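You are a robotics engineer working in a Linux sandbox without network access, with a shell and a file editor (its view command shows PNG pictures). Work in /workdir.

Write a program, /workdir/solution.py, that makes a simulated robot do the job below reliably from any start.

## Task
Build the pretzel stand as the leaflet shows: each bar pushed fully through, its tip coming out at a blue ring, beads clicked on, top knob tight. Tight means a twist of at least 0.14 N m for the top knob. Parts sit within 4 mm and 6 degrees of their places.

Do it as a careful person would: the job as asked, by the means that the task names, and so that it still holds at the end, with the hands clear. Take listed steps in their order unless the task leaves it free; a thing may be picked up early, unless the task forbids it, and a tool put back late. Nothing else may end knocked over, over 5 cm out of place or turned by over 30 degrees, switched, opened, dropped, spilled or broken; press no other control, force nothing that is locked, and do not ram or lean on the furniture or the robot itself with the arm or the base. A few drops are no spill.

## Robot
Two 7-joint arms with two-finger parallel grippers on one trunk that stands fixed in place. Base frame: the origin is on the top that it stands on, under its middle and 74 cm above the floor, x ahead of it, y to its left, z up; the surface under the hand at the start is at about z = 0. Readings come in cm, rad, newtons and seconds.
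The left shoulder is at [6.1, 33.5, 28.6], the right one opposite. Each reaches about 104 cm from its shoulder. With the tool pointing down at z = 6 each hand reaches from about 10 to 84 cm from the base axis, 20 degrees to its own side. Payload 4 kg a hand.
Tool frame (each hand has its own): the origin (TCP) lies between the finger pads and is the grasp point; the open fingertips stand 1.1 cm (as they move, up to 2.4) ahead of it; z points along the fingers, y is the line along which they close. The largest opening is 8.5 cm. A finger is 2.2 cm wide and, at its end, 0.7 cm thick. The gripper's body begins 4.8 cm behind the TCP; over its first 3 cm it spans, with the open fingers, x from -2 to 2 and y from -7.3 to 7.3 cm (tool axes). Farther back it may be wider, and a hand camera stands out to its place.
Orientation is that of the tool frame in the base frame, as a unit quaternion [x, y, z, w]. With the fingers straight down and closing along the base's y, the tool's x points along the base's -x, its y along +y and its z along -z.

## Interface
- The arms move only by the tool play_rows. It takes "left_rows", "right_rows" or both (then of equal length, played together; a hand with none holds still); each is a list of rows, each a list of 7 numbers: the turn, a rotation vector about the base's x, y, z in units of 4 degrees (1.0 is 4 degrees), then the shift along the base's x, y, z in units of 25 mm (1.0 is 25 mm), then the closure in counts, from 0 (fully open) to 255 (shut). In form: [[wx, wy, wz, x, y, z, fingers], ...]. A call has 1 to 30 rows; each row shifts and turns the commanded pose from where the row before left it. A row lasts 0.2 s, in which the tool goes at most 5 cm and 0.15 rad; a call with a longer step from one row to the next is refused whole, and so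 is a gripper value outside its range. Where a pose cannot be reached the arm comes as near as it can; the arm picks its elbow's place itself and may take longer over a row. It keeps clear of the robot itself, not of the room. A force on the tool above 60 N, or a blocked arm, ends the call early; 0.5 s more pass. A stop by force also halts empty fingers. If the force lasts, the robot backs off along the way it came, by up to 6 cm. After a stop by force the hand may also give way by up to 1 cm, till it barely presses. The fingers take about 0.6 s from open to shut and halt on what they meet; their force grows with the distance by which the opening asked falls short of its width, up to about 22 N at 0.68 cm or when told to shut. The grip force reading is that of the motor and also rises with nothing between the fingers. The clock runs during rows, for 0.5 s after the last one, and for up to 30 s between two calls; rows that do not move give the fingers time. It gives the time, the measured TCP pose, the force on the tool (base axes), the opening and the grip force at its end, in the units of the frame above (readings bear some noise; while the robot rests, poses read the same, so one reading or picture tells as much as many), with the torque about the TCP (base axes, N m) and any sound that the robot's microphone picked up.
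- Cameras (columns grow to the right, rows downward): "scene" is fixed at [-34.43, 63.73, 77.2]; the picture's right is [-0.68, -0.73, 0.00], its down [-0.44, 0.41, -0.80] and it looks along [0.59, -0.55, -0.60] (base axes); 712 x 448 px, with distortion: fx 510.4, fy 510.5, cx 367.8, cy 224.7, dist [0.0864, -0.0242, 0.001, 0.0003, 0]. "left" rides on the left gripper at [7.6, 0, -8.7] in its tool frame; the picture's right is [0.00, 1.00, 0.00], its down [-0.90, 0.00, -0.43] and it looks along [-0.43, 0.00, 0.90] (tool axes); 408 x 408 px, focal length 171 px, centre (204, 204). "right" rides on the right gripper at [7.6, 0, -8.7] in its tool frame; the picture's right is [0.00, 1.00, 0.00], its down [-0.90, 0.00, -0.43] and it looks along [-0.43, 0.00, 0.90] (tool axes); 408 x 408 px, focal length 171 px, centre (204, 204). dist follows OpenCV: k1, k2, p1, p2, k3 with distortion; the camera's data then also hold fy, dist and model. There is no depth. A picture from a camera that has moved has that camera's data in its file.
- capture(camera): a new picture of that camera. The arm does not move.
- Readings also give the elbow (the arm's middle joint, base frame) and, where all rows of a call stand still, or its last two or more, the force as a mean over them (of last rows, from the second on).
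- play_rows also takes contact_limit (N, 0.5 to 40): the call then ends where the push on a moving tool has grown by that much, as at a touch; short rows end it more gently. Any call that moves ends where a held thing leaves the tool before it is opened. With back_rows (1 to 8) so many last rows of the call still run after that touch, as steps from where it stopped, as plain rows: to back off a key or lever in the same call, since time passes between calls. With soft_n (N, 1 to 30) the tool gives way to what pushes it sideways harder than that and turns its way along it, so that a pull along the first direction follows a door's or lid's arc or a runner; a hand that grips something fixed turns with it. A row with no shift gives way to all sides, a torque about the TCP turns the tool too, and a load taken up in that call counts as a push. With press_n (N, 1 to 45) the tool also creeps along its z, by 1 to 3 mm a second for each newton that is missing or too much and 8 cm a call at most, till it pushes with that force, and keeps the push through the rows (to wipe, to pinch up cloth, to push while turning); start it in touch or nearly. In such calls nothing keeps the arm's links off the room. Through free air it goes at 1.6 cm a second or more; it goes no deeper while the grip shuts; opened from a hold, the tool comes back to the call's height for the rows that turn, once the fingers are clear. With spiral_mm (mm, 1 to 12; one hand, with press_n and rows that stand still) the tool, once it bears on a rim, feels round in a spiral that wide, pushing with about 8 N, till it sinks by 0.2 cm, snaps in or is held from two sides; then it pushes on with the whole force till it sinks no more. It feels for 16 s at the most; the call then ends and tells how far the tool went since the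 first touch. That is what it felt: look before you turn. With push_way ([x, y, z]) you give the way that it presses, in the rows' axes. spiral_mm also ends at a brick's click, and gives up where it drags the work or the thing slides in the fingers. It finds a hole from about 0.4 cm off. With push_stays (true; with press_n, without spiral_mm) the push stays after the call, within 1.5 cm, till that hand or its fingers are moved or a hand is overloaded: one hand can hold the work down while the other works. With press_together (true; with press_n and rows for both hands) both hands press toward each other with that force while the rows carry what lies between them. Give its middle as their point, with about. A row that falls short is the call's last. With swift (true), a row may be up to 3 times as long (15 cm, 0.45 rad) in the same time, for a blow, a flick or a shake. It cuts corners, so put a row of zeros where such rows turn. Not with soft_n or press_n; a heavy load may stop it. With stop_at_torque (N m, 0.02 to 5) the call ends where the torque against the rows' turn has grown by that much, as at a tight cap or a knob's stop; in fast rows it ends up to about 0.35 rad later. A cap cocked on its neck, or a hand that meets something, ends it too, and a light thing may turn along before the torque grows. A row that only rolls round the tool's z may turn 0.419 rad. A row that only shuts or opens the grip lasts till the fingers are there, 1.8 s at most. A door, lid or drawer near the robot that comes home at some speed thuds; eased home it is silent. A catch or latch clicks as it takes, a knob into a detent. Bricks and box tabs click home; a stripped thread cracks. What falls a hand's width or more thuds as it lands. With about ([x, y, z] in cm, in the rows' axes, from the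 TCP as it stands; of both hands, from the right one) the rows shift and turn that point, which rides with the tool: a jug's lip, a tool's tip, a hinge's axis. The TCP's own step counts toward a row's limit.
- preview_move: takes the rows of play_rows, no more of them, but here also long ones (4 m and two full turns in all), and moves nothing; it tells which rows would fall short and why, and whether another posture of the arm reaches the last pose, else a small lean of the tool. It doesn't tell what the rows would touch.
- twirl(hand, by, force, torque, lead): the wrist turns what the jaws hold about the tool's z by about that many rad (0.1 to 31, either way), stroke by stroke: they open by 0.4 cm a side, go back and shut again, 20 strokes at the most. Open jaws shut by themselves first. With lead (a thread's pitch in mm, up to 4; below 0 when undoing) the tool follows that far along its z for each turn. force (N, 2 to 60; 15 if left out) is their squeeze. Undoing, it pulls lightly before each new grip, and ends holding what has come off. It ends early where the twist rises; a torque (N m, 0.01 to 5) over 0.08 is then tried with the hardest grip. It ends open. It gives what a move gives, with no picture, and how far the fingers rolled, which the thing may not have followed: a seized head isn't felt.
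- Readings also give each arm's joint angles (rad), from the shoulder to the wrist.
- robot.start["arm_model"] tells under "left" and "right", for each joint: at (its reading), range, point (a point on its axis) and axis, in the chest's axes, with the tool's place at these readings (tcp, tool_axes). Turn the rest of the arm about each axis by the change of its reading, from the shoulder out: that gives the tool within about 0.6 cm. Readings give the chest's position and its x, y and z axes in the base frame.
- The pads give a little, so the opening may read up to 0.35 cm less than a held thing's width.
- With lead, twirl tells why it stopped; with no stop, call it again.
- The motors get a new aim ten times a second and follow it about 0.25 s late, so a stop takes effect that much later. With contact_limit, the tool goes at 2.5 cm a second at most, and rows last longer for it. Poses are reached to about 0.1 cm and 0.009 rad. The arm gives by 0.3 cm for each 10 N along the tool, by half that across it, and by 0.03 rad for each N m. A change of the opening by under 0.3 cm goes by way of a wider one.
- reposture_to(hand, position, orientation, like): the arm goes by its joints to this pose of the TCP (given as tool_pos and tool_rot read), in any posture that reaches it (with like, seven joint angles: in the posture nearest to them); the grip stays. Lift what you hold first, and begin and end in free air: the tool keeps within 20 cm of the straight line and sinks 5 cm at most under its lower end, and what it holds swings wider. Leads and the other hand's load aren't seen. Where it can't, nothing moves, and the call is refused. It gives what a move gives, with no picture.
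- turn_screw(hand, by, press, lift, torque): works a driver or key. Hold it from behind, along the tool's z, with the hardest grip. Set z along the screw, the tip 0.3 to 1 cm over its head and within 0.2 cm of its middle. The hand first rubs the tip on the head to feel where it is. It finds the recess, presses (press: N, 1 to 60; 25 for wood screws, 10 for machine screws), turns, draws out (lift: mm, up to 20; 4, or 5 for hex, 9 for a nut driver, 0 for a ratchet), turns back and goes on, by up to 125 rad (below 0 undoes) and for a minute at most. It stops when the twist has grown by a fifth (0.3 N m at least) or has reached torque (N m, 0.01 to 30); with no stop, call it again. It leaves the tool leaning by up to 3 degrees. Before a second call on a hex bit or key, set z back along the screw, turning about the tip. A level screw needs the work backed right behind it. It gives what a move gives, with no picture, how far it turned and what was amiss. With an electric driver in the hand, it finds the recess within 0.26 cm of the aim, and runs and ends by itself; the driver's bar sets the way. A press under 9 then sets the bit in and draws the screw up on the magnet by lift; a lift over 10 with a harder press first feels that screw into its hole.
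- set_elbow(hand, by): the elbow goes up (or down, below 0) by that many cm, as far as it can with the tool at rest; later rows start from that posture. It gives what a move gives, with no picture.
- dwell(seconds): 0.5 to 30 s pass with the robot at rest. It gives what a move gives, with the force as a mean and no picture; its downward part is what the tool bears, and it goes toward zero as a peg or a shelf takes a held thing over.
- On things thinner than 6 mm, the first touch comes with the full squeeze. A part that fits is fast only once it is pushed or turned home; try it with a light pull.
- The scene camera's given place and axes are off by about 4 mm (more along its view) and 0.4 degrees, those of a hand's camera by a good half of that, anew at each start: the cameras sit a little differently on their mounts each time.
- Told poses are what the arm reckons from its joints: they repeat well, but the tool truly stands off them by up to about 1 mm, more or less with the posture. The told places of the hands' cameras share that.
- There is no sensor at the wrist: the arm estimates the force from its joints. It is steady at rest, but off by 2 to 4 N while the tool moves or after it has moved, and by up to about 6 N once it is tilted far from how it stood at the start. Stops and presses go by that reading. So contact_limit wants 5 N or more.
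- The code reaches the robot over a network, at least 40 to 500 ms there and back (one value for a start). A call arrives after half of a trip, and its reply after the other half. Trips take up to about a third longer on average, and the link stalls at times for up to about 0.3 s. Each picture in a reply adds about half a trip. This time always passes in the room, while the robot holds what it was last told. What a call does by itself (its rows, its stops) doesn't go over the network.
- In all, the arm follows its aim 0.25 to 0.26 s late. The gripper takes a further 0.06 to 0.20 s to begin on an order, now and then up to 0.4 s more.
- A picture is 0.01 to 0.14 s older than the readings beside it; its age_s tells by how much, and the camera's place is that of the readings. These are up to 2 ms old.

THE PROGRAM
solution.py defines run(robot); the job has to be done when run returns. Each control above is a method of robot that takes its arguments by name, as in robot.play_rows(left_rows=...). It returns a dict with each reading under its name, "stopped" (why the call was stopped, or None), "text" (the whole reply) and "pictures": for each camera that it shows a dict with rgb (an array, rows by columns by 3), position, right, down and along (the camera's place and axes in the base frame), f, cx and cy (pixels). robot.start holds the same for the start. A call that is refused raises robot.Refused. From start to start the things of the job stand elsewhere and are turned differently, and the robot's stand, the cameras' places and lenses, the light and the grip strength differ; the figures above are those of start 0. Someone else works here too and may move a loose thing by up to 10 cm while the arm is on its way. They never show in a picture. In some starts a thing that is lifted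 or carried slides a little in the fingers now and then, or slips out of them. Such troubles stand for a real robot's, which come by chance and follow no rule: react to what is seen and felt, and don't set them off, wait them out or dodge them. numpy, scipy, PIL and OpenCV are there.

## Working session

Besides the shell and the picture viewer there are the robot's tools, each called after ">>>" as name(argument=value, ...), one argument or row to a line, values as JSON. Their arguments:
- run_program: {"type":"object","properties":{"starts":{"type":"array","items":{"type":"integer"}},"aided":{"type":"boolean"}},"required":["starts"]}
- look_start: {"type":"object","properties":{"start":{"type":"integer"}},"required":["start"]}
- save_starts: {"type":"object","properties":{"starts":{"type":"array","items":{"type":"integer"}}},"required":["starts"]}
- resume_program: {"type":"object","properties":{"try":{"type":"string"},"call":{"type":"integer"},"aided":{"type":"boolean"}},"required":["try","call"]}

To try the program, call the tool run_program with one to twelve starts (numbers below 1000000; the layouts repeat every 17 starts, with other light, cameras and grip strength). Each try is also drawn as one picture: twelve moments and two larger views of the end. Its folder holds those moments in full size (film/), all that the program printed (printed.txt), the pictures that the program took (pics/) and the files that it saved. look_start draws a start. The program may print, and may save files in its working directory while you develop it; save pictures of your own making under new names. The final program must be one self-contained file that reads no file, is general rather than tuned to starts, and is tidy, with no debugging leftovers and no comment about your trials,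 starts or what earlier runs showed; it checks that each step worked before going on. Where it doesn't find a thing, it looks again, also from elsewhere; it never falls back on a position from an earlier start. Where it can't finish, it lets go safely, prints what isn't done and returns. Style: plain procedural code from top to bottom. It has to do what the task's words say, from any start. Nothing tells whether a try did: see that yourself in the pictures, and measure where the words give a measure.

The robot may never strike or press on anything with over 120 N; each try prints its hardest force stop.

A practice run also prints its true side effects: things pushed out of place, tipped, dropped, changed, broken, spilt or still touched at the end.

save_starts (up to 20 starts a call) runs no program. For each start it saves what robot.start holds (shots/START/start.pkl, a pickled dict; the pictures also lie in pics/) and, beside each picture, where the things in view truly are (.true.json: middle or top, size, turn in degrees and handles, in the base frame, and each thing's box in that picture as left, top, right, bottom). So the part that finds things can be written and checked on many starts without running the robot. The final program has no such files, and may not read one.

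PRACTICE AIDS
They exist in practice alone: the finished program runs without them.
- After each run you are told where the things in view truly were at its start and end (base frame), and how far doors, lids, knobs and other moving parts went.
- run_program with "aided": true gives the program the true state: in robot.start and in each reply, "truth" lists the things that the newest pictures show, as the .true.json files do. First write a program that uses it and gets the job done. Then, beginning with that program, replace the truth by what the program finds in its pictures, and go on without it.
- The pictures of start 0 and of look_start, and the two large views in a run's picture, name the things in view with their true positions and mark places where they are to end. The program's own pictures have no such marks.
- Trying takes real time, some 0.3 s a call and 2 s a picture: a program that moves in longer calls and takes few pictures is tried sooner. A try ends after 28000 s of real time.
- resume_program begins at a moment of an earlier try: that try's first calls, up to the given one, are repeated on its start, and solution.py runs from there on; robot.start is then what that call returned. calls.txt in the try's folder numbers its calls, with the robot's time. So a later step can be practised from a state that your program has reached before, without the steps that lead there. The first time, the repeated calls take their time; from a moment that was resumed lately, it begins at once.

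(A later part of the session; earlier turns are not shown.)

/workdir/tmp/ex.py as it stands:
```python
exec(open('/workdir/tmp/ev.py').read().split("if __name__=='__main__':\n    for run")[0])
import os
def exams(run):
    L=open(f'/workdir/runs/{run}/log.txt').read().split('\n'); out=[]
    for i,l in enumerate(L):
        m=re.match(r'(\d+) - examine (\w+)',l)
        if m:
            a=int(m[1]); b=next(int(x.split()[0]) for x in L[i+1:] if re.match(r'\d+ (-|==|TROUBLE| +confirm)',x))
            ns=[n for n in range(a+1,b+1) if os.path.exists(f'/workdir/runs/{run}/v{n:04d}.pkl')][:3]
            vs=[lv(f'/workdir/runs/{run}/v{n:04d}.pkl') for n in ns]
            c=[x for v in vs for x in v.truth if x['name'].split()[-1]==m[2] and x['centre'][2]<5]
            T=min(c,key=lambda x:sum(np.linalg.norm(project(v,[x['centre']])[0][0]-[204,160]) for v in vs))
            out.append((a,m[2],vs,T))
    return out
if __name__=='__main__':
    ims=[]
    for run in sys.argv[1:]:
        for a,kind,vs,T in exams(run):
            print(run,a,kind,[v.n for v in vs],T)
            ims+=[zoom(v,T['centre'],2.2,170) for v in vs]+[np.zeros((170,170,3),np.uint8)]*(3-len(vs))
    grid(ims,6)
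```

```bash
cd /workdir && cat core.py dbg.py drop.py
```

```text
"""Builds the pretzel stand: post into the foot, four bars with their beads, then the top knob.

Lengths are in cm, angles in degrees unless they are joint angles. A pose is a 4 x 4 matrix.
"""
from collections import defaultdict
from contextlib import suppress
from functools import cache, partial
from itertools import islice, product

import cv2
import numpy as np
from scipy.spatial.distance import cdist
from scipy.spatial.transform import Rotation

X, Y, Z = np.eye(3)
HANDS = ("left", "right")


class Record:
    """A bundle of named values."""

    def __init__(self, **values):
        vars(self).update(values)


class Trouble(Exception):
    """A step did not work out."""


# ---------------------------------------------------------------- geometry

def unit(v):
    return np.asarray(v, float) / np.linalg.norm(v)


def shift(*v):
    pose = np.eye(4)
    pose[:3, 3] = np.hstack(v)
    return pose


def turn(axis, degrees):
    pose = np.eye(4)
    pose[:3, :3] = Rotation.from_rotvec(unit(axis) * np.radians(degrees)).as_matrix()
    return pose


def frame(origin, z, x):
    """The pose at origin whose z axis is z and whose x axis comes nearest to x."""
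    z = unit(z)
    x = unit(x - z * np.dot(x, z))
    pose = shift(origin)
    pose[:3, :3] = np.column_stack([x, np.cross(z, x), z])
    return pose


def nudge(step):
    """The pose change for three shifts and a rotation vector in rad."""
    pose = shift(step[:3])
    pose[:3, :3] = Rotation.from_rotvec(step[3:]).as_matrix()
    return pose


def inverse(pose):
    return np.linalg.inv(pose)


def apply(pose, points):
    return np.asarray(points, float) @ pose[:3, :3].T + pose[:3, 3]


def gap(a, b):
    """The shift and the rotation vector (rad) that lead from pose a to pose b, in base axes."""
    return b[:3, 3] - a[:3, 3], Rotation.from_matrix(b[:3, :3] @ a[:3, :3].T).as_rotvec()


def heading(v):
    return np.degrees(np.arctan2(v[1], v[0]))


def level(degrees):
    return turn(Z, degrees)[:3, 0]


# ---------------------------------------------------------------- the parts, as sets of convex pieces

def box(xs, ys, zs):
    return np.array([[x, y, z] for x in xs for y in ys for z in zs], float)


def lathe(*profile, sides=32):
    """The corners of a turned piece about z, from (z, radius) pairs."""
    angles = np.arange(sides) * 2 * np.pi / sides
    return np.array([[r * np.cos(a), r * np.sin(a), z] for z, r in profile for a in angles])


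def ovoid(radius, half_length):
    return lathe(*[(half_length * np.sin(a), radius * np.cos(a)) for a in np.linspace(-1.4, 1.4, 11)])


def piece(colour, corners, facing=None):
    """A convex solid, or with facing a flat mark that is seen from that side only."""
    return Record(colour=colour, corners=corners, facing=facing)


HOLE_HEIGHTS = (10.5, 14.5, 18.5, 22.5)
ENTRY_SIDES = (0, -90, 180, 90)


def entry(k):
    """The plain mouth of hole k in the post's frame, with z leading in and x up."""
    out = level(ENTRY_SIDES[k])
    return frame(1.5 * out + HOLE_HEIGHTS[k] * Z, -out, Z)


def hole_marks():
    marks = []
    for k in range(4):
        way = entry(k)[:3, 2]
        marks.append(piece("dark", apply(entry(k), lathe((0.15, 0.55))), -way))
        marks.append(piece("blue", apply(entry(k), lathe((3.0, 1.28))), way))
        marks.append(piece("wood", apply(entry(k), lathe((3.0, 0.72))), way))
    return marks


SHAPES = {
    "foot": [piece("wood", lathe((0, 6.3), (-0.47, 7.27), (-0.83, 7.46), (-1.26, 7.5), sides=64)),
             piece("dark", box((-1.03, 1.03), (-1.03, 1.03), (-0.13,)), Z)],
    "post": [piece("wood", box((-1.5, 1.5), (-1.5, 1.5), (0, 25))),
             piece("wood", box((-1, 1), (-1, 1), (-2.2, 0))),
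             piece("wood", lathe((25, 0.3), (25.9, 0.3)))] + hole_marks(),
    "bar": [piece("wood", lathe((0, 0.5), (10.5, 0.5))), piece("wood", lathe((10.5, 0.32), (11.5, 0.32))),
            piece("wood", lathe((-7.5, 0.75), (0, 0.75))), piece("wood", ovoid(1.14, 1.23) - 8.42 * Z)],
    "bead": [piece("blue", lathe((-1.05, 0.73), (-0.53, 1.05), (0.03, 1.12), (0.6, 0.96), (1.05, 0.45))),
             piece("dark", lathe((-0.9, 0.37)), -Z)],
    "knob": [piece("brown", lathe((-1.8, 1.22), (-1.4, 1.53), (-0.8, 1.69), (-0.1, 1.65), (0.6, 1.45), (1.3, 0.95), (1.8, 0.2)))],
}


# ---------------------------------------------------------------- fitting shapes to pictures

TINTS = {"wood": (1, 0, -1), "brown": (0.7, -0.3, -1), "blue": (-1, 0, 0.6), "dark": (-0.6, -0.4, 0)}


def project(view, points):
    local = apply(inverse(view.pose), points)
    return view.centre + view.focal * local[:, :2] / np.maximum(local[:, 2:], 0.5), local[:, 2]


def sample(image, pixels):
    pixels = pixels.astype(np.float32)
    return cv2.remap(image, pixels[..., 0], pixels[..., 1], cv2.INTER_LINEAR, borderMode=cv2.BORDER_REPLICATE)


def cover(view, solids):
    """Notes in the view how near these convex solids are, so that what lies behind them counts as hidden."""
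    for corners in solids:
        pixels, depth = project(view, corners)
        if depth.max() > 1:
            mask = np.zeros(view.cover.shape, np.uint8)
            cv2.fillConvexPoly(mask, cv2.convexHull(np.round(pixels).astype(np.int32)), 1)
            np.minimum(view.cover, depth.min(), out=view.cover, where=cv2.dilate(mask, np.ones((3, 3))) > 0)


def outline(view, part, pose):
    """The outline of one piece in a picture: its polygon, and points along it with their outward normals."""
    corners = apply(pose, part.corners)
    pixels, depth = project(view, corners)
    if part.facing is not None and pose[:3, :3] @ part.facing @ unit(view.pose[:3, 3] - corners.mean(0)) < 0.25:
        return None
    if depth.max() < 1 or (pixels.max(0) < 0).any() or (pixels.min(0) > view.rgb.shape[1::-1]).any():
        return None
    ring = cv2.convexHull(pixels.astype(np.float32), returnPoints=False)[:, 0]
    ring = np.append(ring, ring[0])
    sides = np.diff(pixels[ring], axis=0)
    lengths = np.maximum(np.linalg.norm(sides, axis=1), 1e-6)
    normals = np.column_stack([sides[:, 1], -sides[:, 0]]) / lengths[:, None]
    run = np.append(0, np.cumsum(lengths))
    at = np.arange(0.5, run[-1], max(1.5, run[-1] / 400))
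    side = np.searchsorted(run, at) - 1
    points = np.column_stack([np.interp(at, run, column) for column in corners[ring].T])
    return Record(part=part, corners=pixels[ring[:-1]], sides=normals, near=depth.min(), points=points,
                  normals=normals[side], bounds=np.hstack([pixels.min(0), pixels.max(0)]).tolist())


def overlap(a, b):
    return all(a.bounds[k] < b.bounds[k + 2] + 2 and b.bounds[k] < a.bounds[k + 2] + 2 for k in (0, 1))


def covers(shape, pixels, margin):
    return (pixels @ shape.sides.T - (shape.corners * shape.sides).sum(1)).max(1) < margin


def find_edges(view, colour, pixels, normals, reach):
    """How far along each normal the picture steps out of this colour, and how strongly."""
    steps = np.arange(-reach - 1.5, reach + 1.6, 0.5)
    profile = sample(view.rgb, pixels[:, None] + steps[:, None] * normals[:, None]) @ TINTS[colour]
    fall = profile[:, :-4] - profile[:, 4:]
    steps = steps[2:-2]
    peaks = (fall[:, 1:-1] >= fall[:, :-2]) & (fall[:, 1:-1] >= fall[:, 2:])
    score = peaks * fall[:, 1:-1] * np.exp(-0.5 * (steps[1:-1] / reach) ** 2)
    rows, best = np.arange(len(pixels)), score.argmax(1) + 1
    before, peak, after = (fall[rows, best + k] for k in (-1, 0, 1))
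    offset = steps[best] + np.clip(0.25 * (after - before) / np.maximum(2 * peak - before - after, 1e-3), -0.5, 0.5)
    return offset, np.where(score.max(1) > 0, peak, 0)


def measure(view, things, others, reach, swelling):
    """For each piece of the things: its outline points in sight, their pull in space, and the edges found there."""
    shapes = [(thing, outline(view, part, thing.pose)) for thing in [*things, *others] for part in thing.shape]
    shapes = [(thing, shape) for thing, shape in shapes if shape]
    for thing, shape in shapes:
        if thing not in things:
            break
        pixels, depth = project(view, shape.points)
        shown = (depth > 2) & (pixels > 3).all(1) & (pixels < np.array(view.rgb.shape[1::-1]) - 4).all(1)
        shown &= sample(view.cover, pixels[None])[0] > depth
        for owner, other in shapes:
            bears_mark = shape.part.facing is not None and owner is thing and other.part is thing.shape[0]
            if other is shape or other.part.facing is not None or bears_mark or not overlap(shape, other):
                continue
            behind = other.near > depth if other.part.colour != shape.part.colour else np.zeros(len(depth), bool)
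            shown &= behind | ~covers(other, pixels + shape.normals, 0.8)
        if shown.any():
            pixels, depth, normals = pixels[shown], depth[shown], shape.normals[shown]
            patch = view, thing, shape.part.colour
            offset, strength = find_edges(view, shape.part.colour, pixels + swelling[patch] * normals, normals, reach)
            slope = np.column_stack([normals * view.focal, -((pixels - view.centre) * normals).sum(1)]) / depth[:, None]
            yield Record(thing=thing, patch=patch, points=shape.points[shown], pixels=pixels, normals=normals,
                         pull=slope @ view.pose[:3, :3].T, offset=offset, strength=strength)


def leverage(pose, points, pull):
    """How the offsets change with a small shift and turn of a body, in its own axes."""
    local = pull @ pose[:3, :3]
    return np.hstack([local, np.cross(apply(inverse(pose), points), local)])


def fit(views, doubts, others=(), reaches=(6, 4, 3, 2, 2, 1.5, 1.5)):
    """Moves things and camera mounts till the things' outlines lie on the pictures' edges. Others may hide them.

    The doubts tell for each body how far it may be off in its own six ways (cm, degrees). Glare and blur may swell or
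    shrink each patch of colour a little. Each thing gets a match: the share of its outline that the pictures confirm.
    """
    things = [body for body in doubts if body.shape]
    others = [thing for thing in others if thing not in doubts]
    slot = {body: slice(6 * k, 6 * k + 6) for k, body in enumerate(doubts)}
    prior = 1 / np.maximum(np.array([*doubts.values()]) * np.repeat([1, np.pi / 180], 3), 1e-6).ravel() ** 2
    moved, swelling = np.zeros(len(prior)), defaultdict(float)
    for reach in reaches:
        for view in views:
            view.pose = view.base @ view.mount.pose
        edges = [edge for view in views for edge in measure(view, things, others, reach, swelling)]
        if not edges:
            break
        patches = list(swelling)
        rows = [np.zeros((len(edge.offset), len(prior) + len(patches))) for edge in edges]
        for row, edge in zip(rows, edges):
            view = edge.patch[0]
            row[:, slot[edge.thing]] = leverage(edge.thing.pose, edge.points, edge.pull)
            row[:, len(prior) + patches.index(edge.patch)] = 1
            if view.mount in slot:
                row[:, slot[view.mount]] = -leverage(view.pose, edge.points, edge.pull)
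        rows, offset = np.vstack(rows), np.hstack([edge.offset for edge in edges])
        trust = np.clip(np.hstack([edge.strength for edge in edges]) / 25 - 0.2, 0, 1)
        stiffness, strain = np.append(prior, np.full(len(patches), (reach / 0.75) ** 2)), np.append(moved, [*swelling.values()])
        step = np.zeros(len(stiffness))
        for width in (reach, reach / 2, reach / 3):
            weight = trust / (1 + ((offset - rows @ step) / width) ** 2) ** 2
            step = np.linalg.solve(rows.T * weight @ rows + np.diag(stiffness), rows.T @ (weight * offset) - stiffness * strain)
        moved += step[:len(prior)]
        for patch, change in zip(patches, step[len(prior):]):
            swelling[patch] = np.clip(swelling[patch] + change, -1, 1)
        for body in doubts:
            body.pose = body.pose @ nudge(step[slot[body]])
    for thing in things:
        good = [(edge.strength > 8) & (abs(edge.offset) < 1) for edge in edges if edge.thing is thing]
        thing.match = sum(g.sum() for g in good) / max(sum(len(g) for g in good), 20)
    for view in views:
        view.pose = view.base @ view.mount.pose


# ---- debugging hooks (practice only)
import pickle, time, sys, traceback
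np.set_printoptions(precision=2,suppress=True,linewidth=200)
DBG=Record(n=0,t0=time.time(),maxtrouble=99)
def log(*a): print(DBG.n,*a,file=open('log.txt','a'))
def who(k=2):
    f=sys._getframe(k); out=[]
    while f and len(out)<3:
        n=f.f_code.co_name
        if n not in('call','play','<genexpr>','<listcomp>','travel','wrapped','<module>','run'): out.append(n)
        f=f.f_back
    return '<'.join(out)
_call=call
def call(name,**kw):
    try: r=_call(name,**kw)
    except state.robot.Refused as e:
        DBG.n+=1; log('REFUSED',name,e,{k:np.round(v,2).tolist() if isinstance(v,list) else v for k,v in kw.items() if 'rows' not in k}); raise
    DBG.n+=1
    ex={k:v for k,v in r.items() if not (k.startswith(('left','right','chest','pictures')) or k in('t','text','truth','taken')) and v}
    h=kw.get('hand') or ('left' if 'left_rows' in kw else 'right')
    if name!='capture':
        print(DBG.n,who(),h[0],r['t'],r[h+'_tool_pos'],'F',r[h+'_force'],'T',r[h+'_torque'],'op',r[h+'_opening'],'q',np.round(r[h+'_joint angles'],2).tolist(),{k:v for k,v in kw.items() if k not in('left_rows','right_rows','hand','position','orientation','like')} or '',ex or '',file=open('calls.log','a'))
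    if ex: log('  !',who(),h[0],'F',r.get(h+'_force'),str(ex)[:130])
    return r
_look=look
def look(hand):
    v=_look(hand); v.n=DBG.n; v.truth=state.reading.get("truth")
    d=dict(vars(v)); d['rgb']=v.rgb.astype(np.uint8); d['cover']=v.cover.astype(np.float16); d['mount']=vars(v.mount).copy(); d['reading']={k:x for k,x in state.reading.items() if k not in('pictures','text')}
    d['cover']=cv2.imencode('.png',np.minimum(v.cover*50,60000).astype(np.uint16))[1]
    pickle.dump(d,open(f'v{v.n:04d}.pkl','wb')); return v
class Pk(pickle.Pickler):
    def reducer_override(self,o):
        if isinstance(o,Record): return (__import__('argparse').Namespace,(),vars(o))
        return NotImplemented
def dump(o,name):
    with open(name,'wb') as f: Pk(f).dump(o)
def snapshot(): return {k:v for k,v in vars(state).items() if k not in('robot','reading','arms')}
MID={'post':11.85,'bar':0.93,'foot':-1.5,'bead':0,'knob':0}
def truth_error(t,views):
    c=apply(t.pose,[0,0,MID[t.kind]]); cand=[np.array(x['centre']) for x in (views[-1].truth or []) if x['name'].split()[-1]==t.kind and 'centre' in x]
    if cand: return np.round(min((c-x for x in cand),key=np.linalg.norm),2)
_confirm=confirm
def confirm(views,doubts,others=None):
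    old={t:t.pose.copy() for t in doubts}
    dump(dict(views=[v.n for v in views],doubts=list(doubts.items()),things=state.things,stand=state.stand,others=others),f'c{DBG.n:04d}.pkl')
    for t in doubts: t.match=-1
    try: _confirm(views,doubts,others)
    finally:
        o=''
        for t in doubts:
            d=inverse(old[t])@t.pose; o+=f" | {t.kind} m{t.match:.2f} {t.pose[:3,3]} d{d[:3,3]} r{np.round(np.degrees(Rotation.from_matrix(d[:3,:3]).as_rotvec()),1)}"
            e=truth_error(t,views)
            if e is not None: o+=f" E{e}"
        log('  confirm',who().split('<')[0],[v.n for v in views],o)
def staged(name,save=False):
    f=globals()[name]
    def wrapped(*a,**k):
        if save: dump(snapshot(),f'state{DBG.n:04d}.pkl')
        log('==' if save else '-',name,*[getattr(x,'kind',x) for x in a if isinstance(x,(int,str,Record))],'t',state.reading['t'],'cpu',round(time.process_time()),'real',round(time.time()-DBG.t0))
        try: return f(*a,**k)
        except Trouble as e:
            if not hasattr(e,'told'): e.told=1; log('TROUBLE',e,[x.name+':'+str(x.lineno) for x in traceback.extract_tb(e.__traceback__) if x.name!='wrapped'][-4:])
            raise
    globals()[name]=wrapped
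for _n in ('survey','set_post','slide_stand','build_level','screw_on_knob','let_go'): staged(_n,True)
_out_of_seat=out_of_seat
def out_of_seat(k):
    r=_out_of_seat(k); T=state.reading.get('truth') or []; post=[x for x in T if 'post' in x['name']]
    log('  OUT',k,np.round(r,2),[(round((x['centre'][2]-13.5)/4),round(float(np.hypot(*(np.array(x['centre'])-post[0]['centre'])[:2])-.55),2),x['tilt']) for x in T if post and 'hanging' in x['name'] and x['centre'][2]>12],post and (post[0]['centre'],post[0]['tilt'])); return r
for _n in ('set_bar','set_bead','turn_stand','push','wiggle','see_home','shift_aside','examine','put_down','secure'): staged(_n)
_find_things=find_things
def find_things(views):
    r=_find_things(views); log('  found',r,' '.join(f"{t.kind}{np.round(t.pose[:3,3],1).tolist()}m{t.match:.2f}".replace(' ','')+('S' if t is state.stand or t in state.seated else '' if t.upright else '?') for t in state.things),'clutter',len(state.clutter)); return r
_choose_site=choose_site
def choose_site():
    s=_choose_site(); log('  site',s.pose[:2,3],round(heading(s.pose[:3,0])),[t.kind for t in s.in_way]); return s
def revive(o,memo):
    import argparse
    if id(o) in memo: return memo[id(o)]
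    if isinstance(o,argparse.Namespace):
        r=memo[id(o)]=Record(); vars(r).update({k:revive(v,memo) for k,v in vars(o).items()}); return r
    if isinstance(o,(list,tuple)): return type(o)(revive(x,memo) for x in o)
    if isinstance(o,dict): return {k:revive(v,memo) for k,v in o.items()}
    return o
def load_state(robot,blob):
    import base64,zlib
    begin(robot); vars(state).update(revive(pickle.loads(zlib.decompress(base64.b64decode(blob[1]))),{})); DBG.n=blob[0]
class Stop(Exception): pass
_let_go=let_go
def let_go():
    if state.troubles>DBG.maxtrouble: dump(snapshot(),f'state{DBG.n:04d}.pkl'); raise Stop()
    _let_go()
_run=run
def run(robot):
    try: _run(robot)
    except Stop: log('STOPPED')
    except Exception: log(traceback.format_exc()); dump(snapshot(),f'state{DBG.n:04d}.pkl')
    log('END t',state.reading['t'],'cpu',round(time.process_time()),'real',round(time.time()-DBG.t0),'troubles',state.troubles)

# ---- forced drops (practice only)
DBG.maxtrouble=22
DBG.rng=np.random.default_rng(int(time.time()))
DBG.dropped=defaultdict(int)
_travel=travel
def travel(hand,goal,pose=None):
    load=state.load[hand]
    if load and 'put_down' not in [f.name for f in traceback.extract_stack()]:
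        key=load.kind,state.secured
        if DBG.dropped[key]<DBG.plan.get(load.kind,0):
            path=find_way(hand,goal)
            if path is not None:
                DBG.dropped[key]+=1
                ps=between(path,0.05); q=ps[int(DBG.rng.uniform(0.25,1)*(len(ps)-1))]
                _travel(hand,q)
                log('DROP',load.kind,apply(load.pose,[0,0,MID[load.kind]]),load.pose[:3,2])
                call('play_rows',**{hand+'_rows':[[0]*6+[int((8.5-load.width-1.2)*30)]]*4+[[0]*6+[255]]*4})
                check_load(hand)
    return _travel(hand,goal,pose)
_survey2=survey
def survey():
    seen={}
    global look
    _l=look
    def look(hand):
        v=_l(hand)
        for x in v.truth or []: seen[(x['name'],tuple(x['centre']))]=x
        return v
    try: _survey2()
    finally:
        look=_l
        log('TRUTH',' '.join(f"{n.split()[-1]}{list(c)}t{x.get('tilt')}".replace(' ','') for (n,c),x in seen.items() if n.split()[-1] in MID and x.get('tilt') not in (0,) and not ('hanging' in n and (c[2]>12 or c[2]==2.0))))

DBG.msgs=[]
def print(*a,**k):
    __import__('builtins').print(*a,**k)
    if 'file' not in k:
        DBG.msgs.append(a)
        if len(DBG.msgs)>=3 and DBG.msgs[-1]==DBG.msgs[-2]==DBG.msgs[-3] and 'slipped' not in a[0]: DBG.maxtrouble=0
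```

View /workdir/start0/pics/000_scene.png

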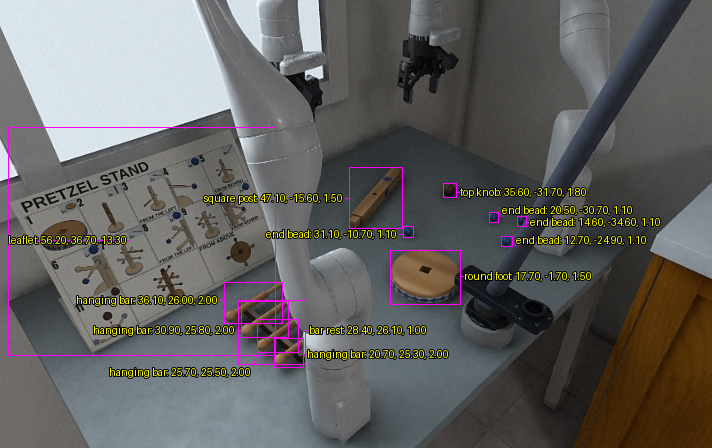

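```bash
cd /workdir && ls runs | tail -12; grep -n "blocked\|stopped" runs/035_start2/calls.log | grep -v "contact\|touch" | cut -c1-330 | head -20; echo; grep -n "blocked" runs/035_start15/calls.log | cut -c1-330 | head; ls runs/035_start2 | grep -v "^[vc][0-9]" | head -50
```

```text
033_start16
033_start21
033_start26
033_start31
033_start41
033_start46
034_start15
034_start2
034_start5
035_start15
035_start2
035_start5
530:688 try_to_go<go<watch r 1589.9 [4.57, -13.01, 7.62] F [1.0, -2.5, -1.1] T [0.38, -0.13, 0.46] op 8.46 q [2.29, 0.94, -0.41, 2.26, 0.84, 1.24, 2.33]  {'stopped': 'stopped (right hand): the arm was blocked (hand on something outside); the commanded pose is now the measured one', 'hardest press of base, trunk or arm so far': '
531:689 try_to_go<go<watch r 1591.1 [4.7, -12.68, 7.54] F [-0.9, -3.5, -1.2] T [0.34, -0.16, 0.48] op 8.46 q [2.28, 0.95, -0.42, 2.26, 0.86, 1.24, 2.35]  {'stopped': 'stopped (right hand): the arm was blocked (hand on something outside); the commanded pose is now the measured one', 'hardest press of base, trunk or arm so far': '
532:691 try_to_go<go<watch r 1597.6 [4.68, -12.44, 7.61] F [-0.2, -3.2, -2.6] T [0.37, -0.51, 0.66] op 8.46 q [2.28, 0.95, -0.42, 2.26, 0.87, 1.25, 2.38]  {'stopped': 'stopped (right hand): the arm was blocked (hand on something outside); the commanded pose is now the measured one', 'hardest press of base, trunk or arm so far': 
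533:692 try_to_go<go<watch r 1598.8 [4.71, -12.19, 7.56] F [-0.3, -3.5, -1.4] T [0.4, -0.4, 0.61] op 8.46 q [2.28, 0.96, -0.43, 2.26, 0.88, 1.25, 2.39]  {'stopped': 'stopped (right hand): the arm was blocked (hand on something outside); the commanded pose is now the measured one', 'hardest press of base, trunk or arm so far': '6

566:737 try_to_go<go<watch r 1610.7 [3.77, -19.1, 5.23] F [-1.7, 0.7, -1.5] T [0.11, -0.19, -0.3] op 8.47 q [2.47, 1.11, -0.49, 2.29, 0.8, 1.2, 2.55]  {'stopped': 'stopped (right hand): the arm was blocked (hand on something outside); the commanded pose is now the measured one', 'hardest press of base, trunk or arm so far': '84 
568:740 try_to_go<go<watch r 1621.3 [3.66, -19.17, 5.24] F [-1.9, 2.0, 0.5] T [-0.11, -0.01, -0.41] op 8.47 q [2.46, 1.1, -0.52, 2.31, 0.82, 1.2, 2.55]  {'stopped': 'stopped (right hand): the arm was blocked (hand on something outside); the commanded pose is now the measured one', 'hardest press of base, trunk or arm so far': '8
571:743 try_to_go<go<watch r 1625.2 [3.43, -20.07, 4.22] F [-2.6, -0.2, -0.3] T [-0.04, -0.15, -0.14] op 8.47 q [2.22, 1.33, -0.84, 2.26, 0.9, 1.48, 2.32]  {'stopped': 'stopped (right hand): the arm was blocked (hand on something outside); the commanded pose is now the measured one', 'hardest press of base, trunk or arm so far':
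calls.log
calls.txt
film
film.png
log.txt
pics
printed.txt
solution.py
state0004.pkl
state0049.pkl
state0073.pkl
state0082.pkl
state0106.pkl
state0134.pkl
state0142.pkl
state0168.pkl
state0215.pkl
state0228.pkl
state0254.pkl
state0255.pkl
state0280.pkl
state0345.pkl
state0346.pkl
state0372.pkl
state0437.pkl
state0465.pkl
state0466.pkl
state0488.pkl
state0560.pkl
state0561.pkl
state0587.pkl
state0624.pkl
state0625.pkl
state0649.pkl
state0695.pkl
state0696.pkl
state0711.pkl
state0712.pkl
state0726.pkl
```

```bash
cd /workdir && sed -n 522,540p runs/035_start2/calls.log | cut -c1-220; echo; sed -n 558,575p runs/035_start15/calls.log | cut -c1-220; cat tmp/sv.py; cat tmp/ex4.py | head -40
```

```text
678 try_to_go<park<examine l 1564.1 [30.57, 29.17, 21.24] F [-0.7, 1.5, 0.4] T [-0.31, -0.17, 0.0] op 8.46 q [0.43, 0.21, 0.01, 2.04, 0.23, 1.21, 0.2]  
679 try_to_go<park<examine l 1566.7 [30.14, 39.51, 40.01] F [-0.2, 0.1, -0.1] T [0.11, -0.11, -0.06] op 8.46 q [-0.26, -0.16, 0.0, 1.7, 0.0, 1.6, 0.26]  
680 try_to_go<go<watch r 1570.0 [17.75, -13.26, 8.59] F [0.4, 0.4, 1.2] T [-0.06, -0.14, 0.11] op 8.46 q [0.55, 0.65, -0.02, 2.13, -0.4, 1.0, -0.24]  
682 try_to_go<go<watch r 1573.8 [18.9, -15.37, 8.26] F [-0.9, -1.3, -1.2] T [0.06, -0.22, 0.2] op 8.46 q [1.27, 0.41, -0.0, 2.39, 0.43, 0.61, 0.44]  
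684 try_to_go<park<go l 1578.7 [30.16, 39.5, 39.98] F [0.3, 0.7, 0.9] T [-0.03, 0.0, -0.07] op 8.46 q [-0.26, -0.15, 0.0, 1.7, 0.0, 1.6, 0.26]  
685 try_to_go<go<watch r 1580.9 [14.99, -10.94, 10.28] F [-0.6, -1.7, -1.0] T [0.22, -0.01, 0.03] op 8.46 q [1.17, 0.23, -0.12, 2.48, 0.25, 0.41, 0.19]  
686 try_to_go<go<watch r 1583.8 [8.35, -13.26, 13.1] F [1.2, -0.8, -1.4] T [0.02, 0.24, 0.16] op 8.46 q [1.72, 0.2, -0.14, 2.42, 0.41, 0.75, 0.86]  
687 try_to_go<go<watch r 1587.3 [7.88, -15.92, 9.24] F [0.2, -1.3, 0.0] T [0.11, -0.11, 0.28] op 8.46 q [2.03, 0.67, -0.32, 2.35, 0.67, 1.01, 1.73]  
688 try_to_go<go<watch r 1589.9 [4.57, -13.01, 7.62] F [1.0, -2.5, -1.1] T [0.38, -0.13, 0.46] op 8.46 q [2.29, 0.94, -0.41, 2.26, 0.84, 1.24, 2.33]  {'stopped': 'stopped (right hand): the arm was blocked (hand on someth
689 try_to_go<go<watch r 1591.1 [4.7, -12.68, 7.54] F [-0.9, -3.5, -1.2] T [0.34, -0.16, 0.48] op 8.46 q [2.28, 0.95, -0.42, 2.26, 0.86, 1.24, 2.35]  {'stopped': 'stopped (right hand): the arm was blocked (hand on someth
691 try_to_go<go<watch r 1597.6 [4.68, -12.44, 7.61] F [-0.2, -3.2, -2.6] T [0.37, -0.51, 0.66] op 8.46 q [2.28, 0.95, -0.42, 2.26, 0.87, 1.25, 2.38]  {'stopped': 'stopped (right hand): the arm was blocked (hand on somet
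692 try_to_go<go<watch r 1598.8 [4.71, -12.19, 7.56] F [-0.3, -3.5, -1.4] T [0.4, -0.4, 0.61] op 8.46 q [2.28, 0.96, -0.43, 2.26, 0.88, 1.25, 2.39]  {'stopped': 'stopped (right hand): the arm was blocked (hand on somethi
694 open_to<pick<shift_aside r 1601.2 [4.71, -12.19, 7.57] F [-0.3, -3.2, -1.4] T [0.38, -0.39, 0.56] op 4.02 q [2.28, 0.96, -0.43, 2.26, 0.88, 1.26, 2.39]  {'hardest press of base, trunk or arm so far': '61 N', 'stops s
695 try_to_go<park<go l 1607.8 [30.16, 39.47, 39.96] F [-1.4, 0.5, -0.8] T [0.1, -0.28, -0.01] op 8.46 q [-0.32, -0.15, -0.04, 1.7, -0.0, 1.6, -0.24]  {'hardest press of base, trunk or arm so far': '61 N', 'stops so far'
696 open_to<let_go<let_go r 1620.8 [4.71, -12.19, 7.58] F [-0.3, -3.1, -1.3] T [0.35, -0.37, 0.56] op 6.01 q [2.28, 0.96, -0.43, 2.26, 0.88, 1.26, 2.39]  {'hardest press of base, trunk or arm so far': '61 N', 'stops so f
697 try_to_go<go<look_round l 1630.0 [33.54, 34.0, 40.15] F [-0.3, 0.7, 0.7] T [0.0, -0.07, 0.0] op 8.46 q [-0.13, -0.09, -0.08, 1.64, -0.0, 1.59, 0.58]  {'hardest press of base, trunk or arm so far': '61 N', 'stops so f
698 try_to_go<go<look_round l 1633.3 [35.6, 27.5, 40.12] F [0.1, 0.1, 0.6] T [0.0, 0.21, -0.03] op 8.46 q [0.02, -0.03, -0.16, 1.58, -0.0, 1.58, 1.4]  {'hardest press of base, trunk or arm so far': '61 N', 'stops so far'
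699 try_to_go<go<look_round l 1636.6 [35.99, 20.02, 40.01] F [-0.6, 1.4, 0.3] T [-0.13, 0.03, -0.04] op 8.46 q [0.14, 0.04, -0.28, 1.52, 0.01, 1.58, 2.2]  {'hardest press of base, trunk or arm so far': '61 N', 'stops so 
701 look_round<survey<survey l 1639.1 [35.97, 20.02, 39.97] F [-1.3, 0.0, 0.0] T [0.02, -0.19, 0.07] op 8.46 q [0.18, 0.04, -0.24, 1.52, 0.01, 1.58, 0.94]  {'hardest press of base, trunk or arm so far': '61 N', 'stops so

726 try_to_go<go<watch r 1583.9 [33.83, -17.45, 10.52] F [-1.4, 1.7, -1.8] T [0.02, -0.03, -0.04] op 8.47 q [-0.14, 0.5, 0.0, 2.44, -1.27, 0.71, -0.31]  
728 try_to_go<park<examine l 1586.8 [30.12, 39.48, 39.99] F [1.8, 0.7, -2.5] T [-0.11, 0.25, 0.2] op 0.0 q [-0.22, -0.16, 0.04, 1.7, 0.0, 1.59, 1.83]  
729 try_to_go<go<watch r 1590.5 [16.73, -18.15, 8.58] F [1.5, 1.6, 2.3] T [0.01, 0.04, 0.15] op 8.47 q [0.45, 0.62, -0.01, 2.23, -0.34, 0.94, -0.16]  
731 try_to_go<go<watch r 1593.9 [16.68, -18.01, 8.58] F [-0.4, -1.1, 1.5] T [0.31, -0.02, 0.07] op 8.47 q [1.3, 0.63, -0.02, 2.17, 0.26, 1.0, 0.12]  
733 try_to_go<go<watch r 1598.3 [17.33, -16.42, 11.98] F [-1.4, 0.0, 1.0] T [0.01, -0.13, 0.12] op 8.47 q [1.37, 0.43, 0.0, 2.24, 0.32, 0.95, 0.91]  
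734 try_to_go<go<watch r 1601.5 [17.22, -15.28, 15.11] F [-0.6, 0.5, 0.5] T [-0.1, 0.08, 0.0] op 8.47 q [1.44, 0.22, 0.01, 2.32, 0.37, 0.91, 1.7]  
735 try_to_go<go<watch r 1604.7 [16.59, -14.49, 17.69] F [-0.8, 0.3, 0.0] T [-0.05, -0.06, 0.03] op 8.47 q [1.5, 0.02, 0.02, 2.39, 0.4, 0.85, 2.53]  
736 try_to_go<go<watch r 1607.7 [8.12, -10.54, 23.32] F [-0.2, 1.0, 0.2] T [0.04, 0.13, -0.16] op 8.47 q [2.44, 0.37, -0.08, 2.3, 0.71, 1.37, 1.83]  
737 try_to_go<go<watch r 1610.7 [3.77, -19.1, 5.23] F [-1.7, 0.7, -1.5] T [0.11, -0.19, -0.3] op 8.47 q [2.47, 1.11, -0.49, 2.29, 0.8, 1.2, 2.55]  {'stopped': 'stopped (right hand): the arm was blocked (hand on something
738 try_to_go<go<watch r 1611.8 [3.26, -17.76, 6.38] F [-1.2, 0.1, -1.2] T [-0.03, -0.07, -0.13] op 8.47 q [2.44, 1.04, -0.54, 2.33, 0.84, 1.22, 2.5]  {'hardest press of base, trunk or arm so far': '84 N', 'stops so far'
740 try_to_go<go<watch r 1621.3 [3.66, -19.17, 5.24] F [-1.9, 2.0, 0.5] T [-0.11, -0.01, -0.41] op 8.47 q [2.46, 1.1, -0.52, 2.31, 0.82, 1.2, 2.55]  {'stopped': 'stopped (right hand): the arm was blocked (hand on somethi
741 try_to_go<go<watch r 1622.5 [1.55, -18.1, 4.16] F [-0.1, 0.7, -0.3] T [0.0, 0.02, 0.04] op 8.47 q [2.42, 1.09, -0.57, 2.28, 0.86, 1.23, 2.52]  {'hardest press of base, trunk or arm so far': '84 N', 'stops so far': 2}
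742 try_to_go<go<watch r 1623.5 [1.6, -19.57, 3.64] F [-0.7, 3.0, 0.2] T [-0.29, 0.16, -0.49] op 8.47 q [2.35, 1.14, -0.61, 2.23, 0.82, 1.26, 2.5]  {'hardest press of base, trunk or arm so far': '84 N', 'stops so far': 2
743 try_to_go<go<watch r 1625.2 [3.43, -20.07, 4.22] F [-2.6, -0.2, -0.3] T [-0.04, -0.15, -0.14] op 8.47 q [2.22, 1.33, -0.84, 2.26, 0.9, 1.48, 2.32]  {'stopped': 'stopped (right hand): the arm was blocked (hand on some
744 open_to<pick<shift_aside r 1628.4 [3.42, -20.06, 4.22] F [-2.3, 0.3, -0.7] T [-0.03, -0.22, -0.24] op 4.03 q [2.23, 1.33, -0.84, 2.26, 0.9, 1.48, 2.32]  {'hardest press of base, trunk or arm so far': '84 N', 'stops s
745 open_to<let_go<let_go r 1640.6 [3.42, -20.06, 4.22] F [-2.1, 0.5, -0.9] T [-0.01, -0.26, -0.26] op 6.05 q [2.23, 1.33, -0.84, 2.26, 0.9, 1.48, 2.32]  {'hardest press of base, trunk or arm so far': '84 N', 'stops so f
746 try_to_go<go<look_round l 1648.3 [35.95, 19.98, 40.0] F [0.8, 1.3, -0.9] T [-0.23, 0.22, 0.07] op 0.0 q [0.43, 0.03, 0.02, 1.53, 0.0, 1.58, 2.22]  {'hardest press of base, trunk or arm so far': '84 N', 'stops so far'
748 look_round<survey<survey l 1650.6 [36.0, 19.98, 40.04] F [0.7, 0.0, -1.8] T [-0.02, 0.18, 0.15] op 0.0 q [0.44, 0.03, 0.03, 1.53, -0.0, 1.58, 0.96]  {'hardest press of base, trunk or arm so far': '84 N', 'stops so fa
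# replays the surveys of a run offline: sv.py run [first-call last-call]
exec(open('/workdir/tmp/off.py').read())
import re,time,os
MID={'post':11.85,'bar':0.93,'foot':-1.5,'bead':0,'knob':0}
def surveys(run):
    L=open(f'/workdir/runs/{run}/log.txt').read().split('\n')
    for i,l in enumerate(L):
        m=re.match(r'(\d+) == survey',l)
        if m and int(m[1])>10:
            f=[int(x.split()[0]) for x in L[i+1:] if re.match(r'\d+ +found',x)]
            if f: yield int(m[1]),f[0]
def load(run,a,b):
    offline(0); vars(state).update(unp(f'/workdir/runs/{run}/state{a:04d}.pkl'))
    vs=[lv(f'/workdir/runs/{run}/v{n:04d}.pkl') for n in range(a,b+1) if os.path.exists(f'/workdir/runs/{run}/v{n:04d}.pkl')]
    for v in vs: v.mount=state.mount[v.hand]
    state.reading=dict(vs[-1].reading); state.robot=Record(Refused=KeyError)
    return vs
def report(vs):
    T={(x['name'].split()[-1],tuple(x['centre'])):x for v in vs for x in v.truth or [] if 'centre' in x}
    o=''
    for t in state.things:
        c=apply(t.pose,[0,0,MID[t.kind]]); cand=[x for (n,_),x in T.items() if n==t.kind]
        if not cand: continue
        x=min(cand,key=lambda x:np.linalg.norm(c-x['centre'])); e=c-x['centre']; tl=np.degrees(np.arccos(t.pose[2,2]))
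        if np.linalg.norm(e)>0.35 or t.match<0.75 or (t.kind in('post','bar') and t is not state.stand and (abs(tl-x['tilt'])>2 or abs(x['tilt']-90)>3 or t.kind=='post')): o+=f" | {t.kind} m{t.match:.2f} E{np.round(e,1)} tilt {tl:.0f}/{x['tilt']}"
    return o
if __name__=='__main__':
    run=sys.argv[1]; lo,hi=(int(sys.argv[2]),int(sys.argv[3])) if len(sys.argv)>2 else (0,9999)
    for a,b in surveys(run):
        if not lo<=a<=hi: continue
        vs=load(run,a,b); t0=time.process_time(); ok=find_things(vs)
        print(run,a,b,ok,len(state.things),'cpu',round(time.process_time()-t0),report(vs),flush=True)
exec(open('/workdir/tmp/ex.py').read().split("if __name__=='__main__':\n    ims")[0])
for run in sys.argv[1:]:
    for a,kind,vs,T in exams(run):
        offline(0); t=new_thing(kind,shift(np.array(T['centre'])+[.3,-.2,0]))
        for v in vs: v.mount=vs[0].mount
        it=iter(vs)
        def watch(*a):
            try: return next(it)
            except StopIteration: raise Trouble()
        park=lambda h:0
        try: examine(t); print(run,a,kind,'tilt',T['tilt'],'->',t.upright,round(np.degrees(np.arccos(t.pose[2,2]))),t.pose[:3,3]-T['centre'])
        except Trouble as e: print(run,a,kind,T['tilt'],e)
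```

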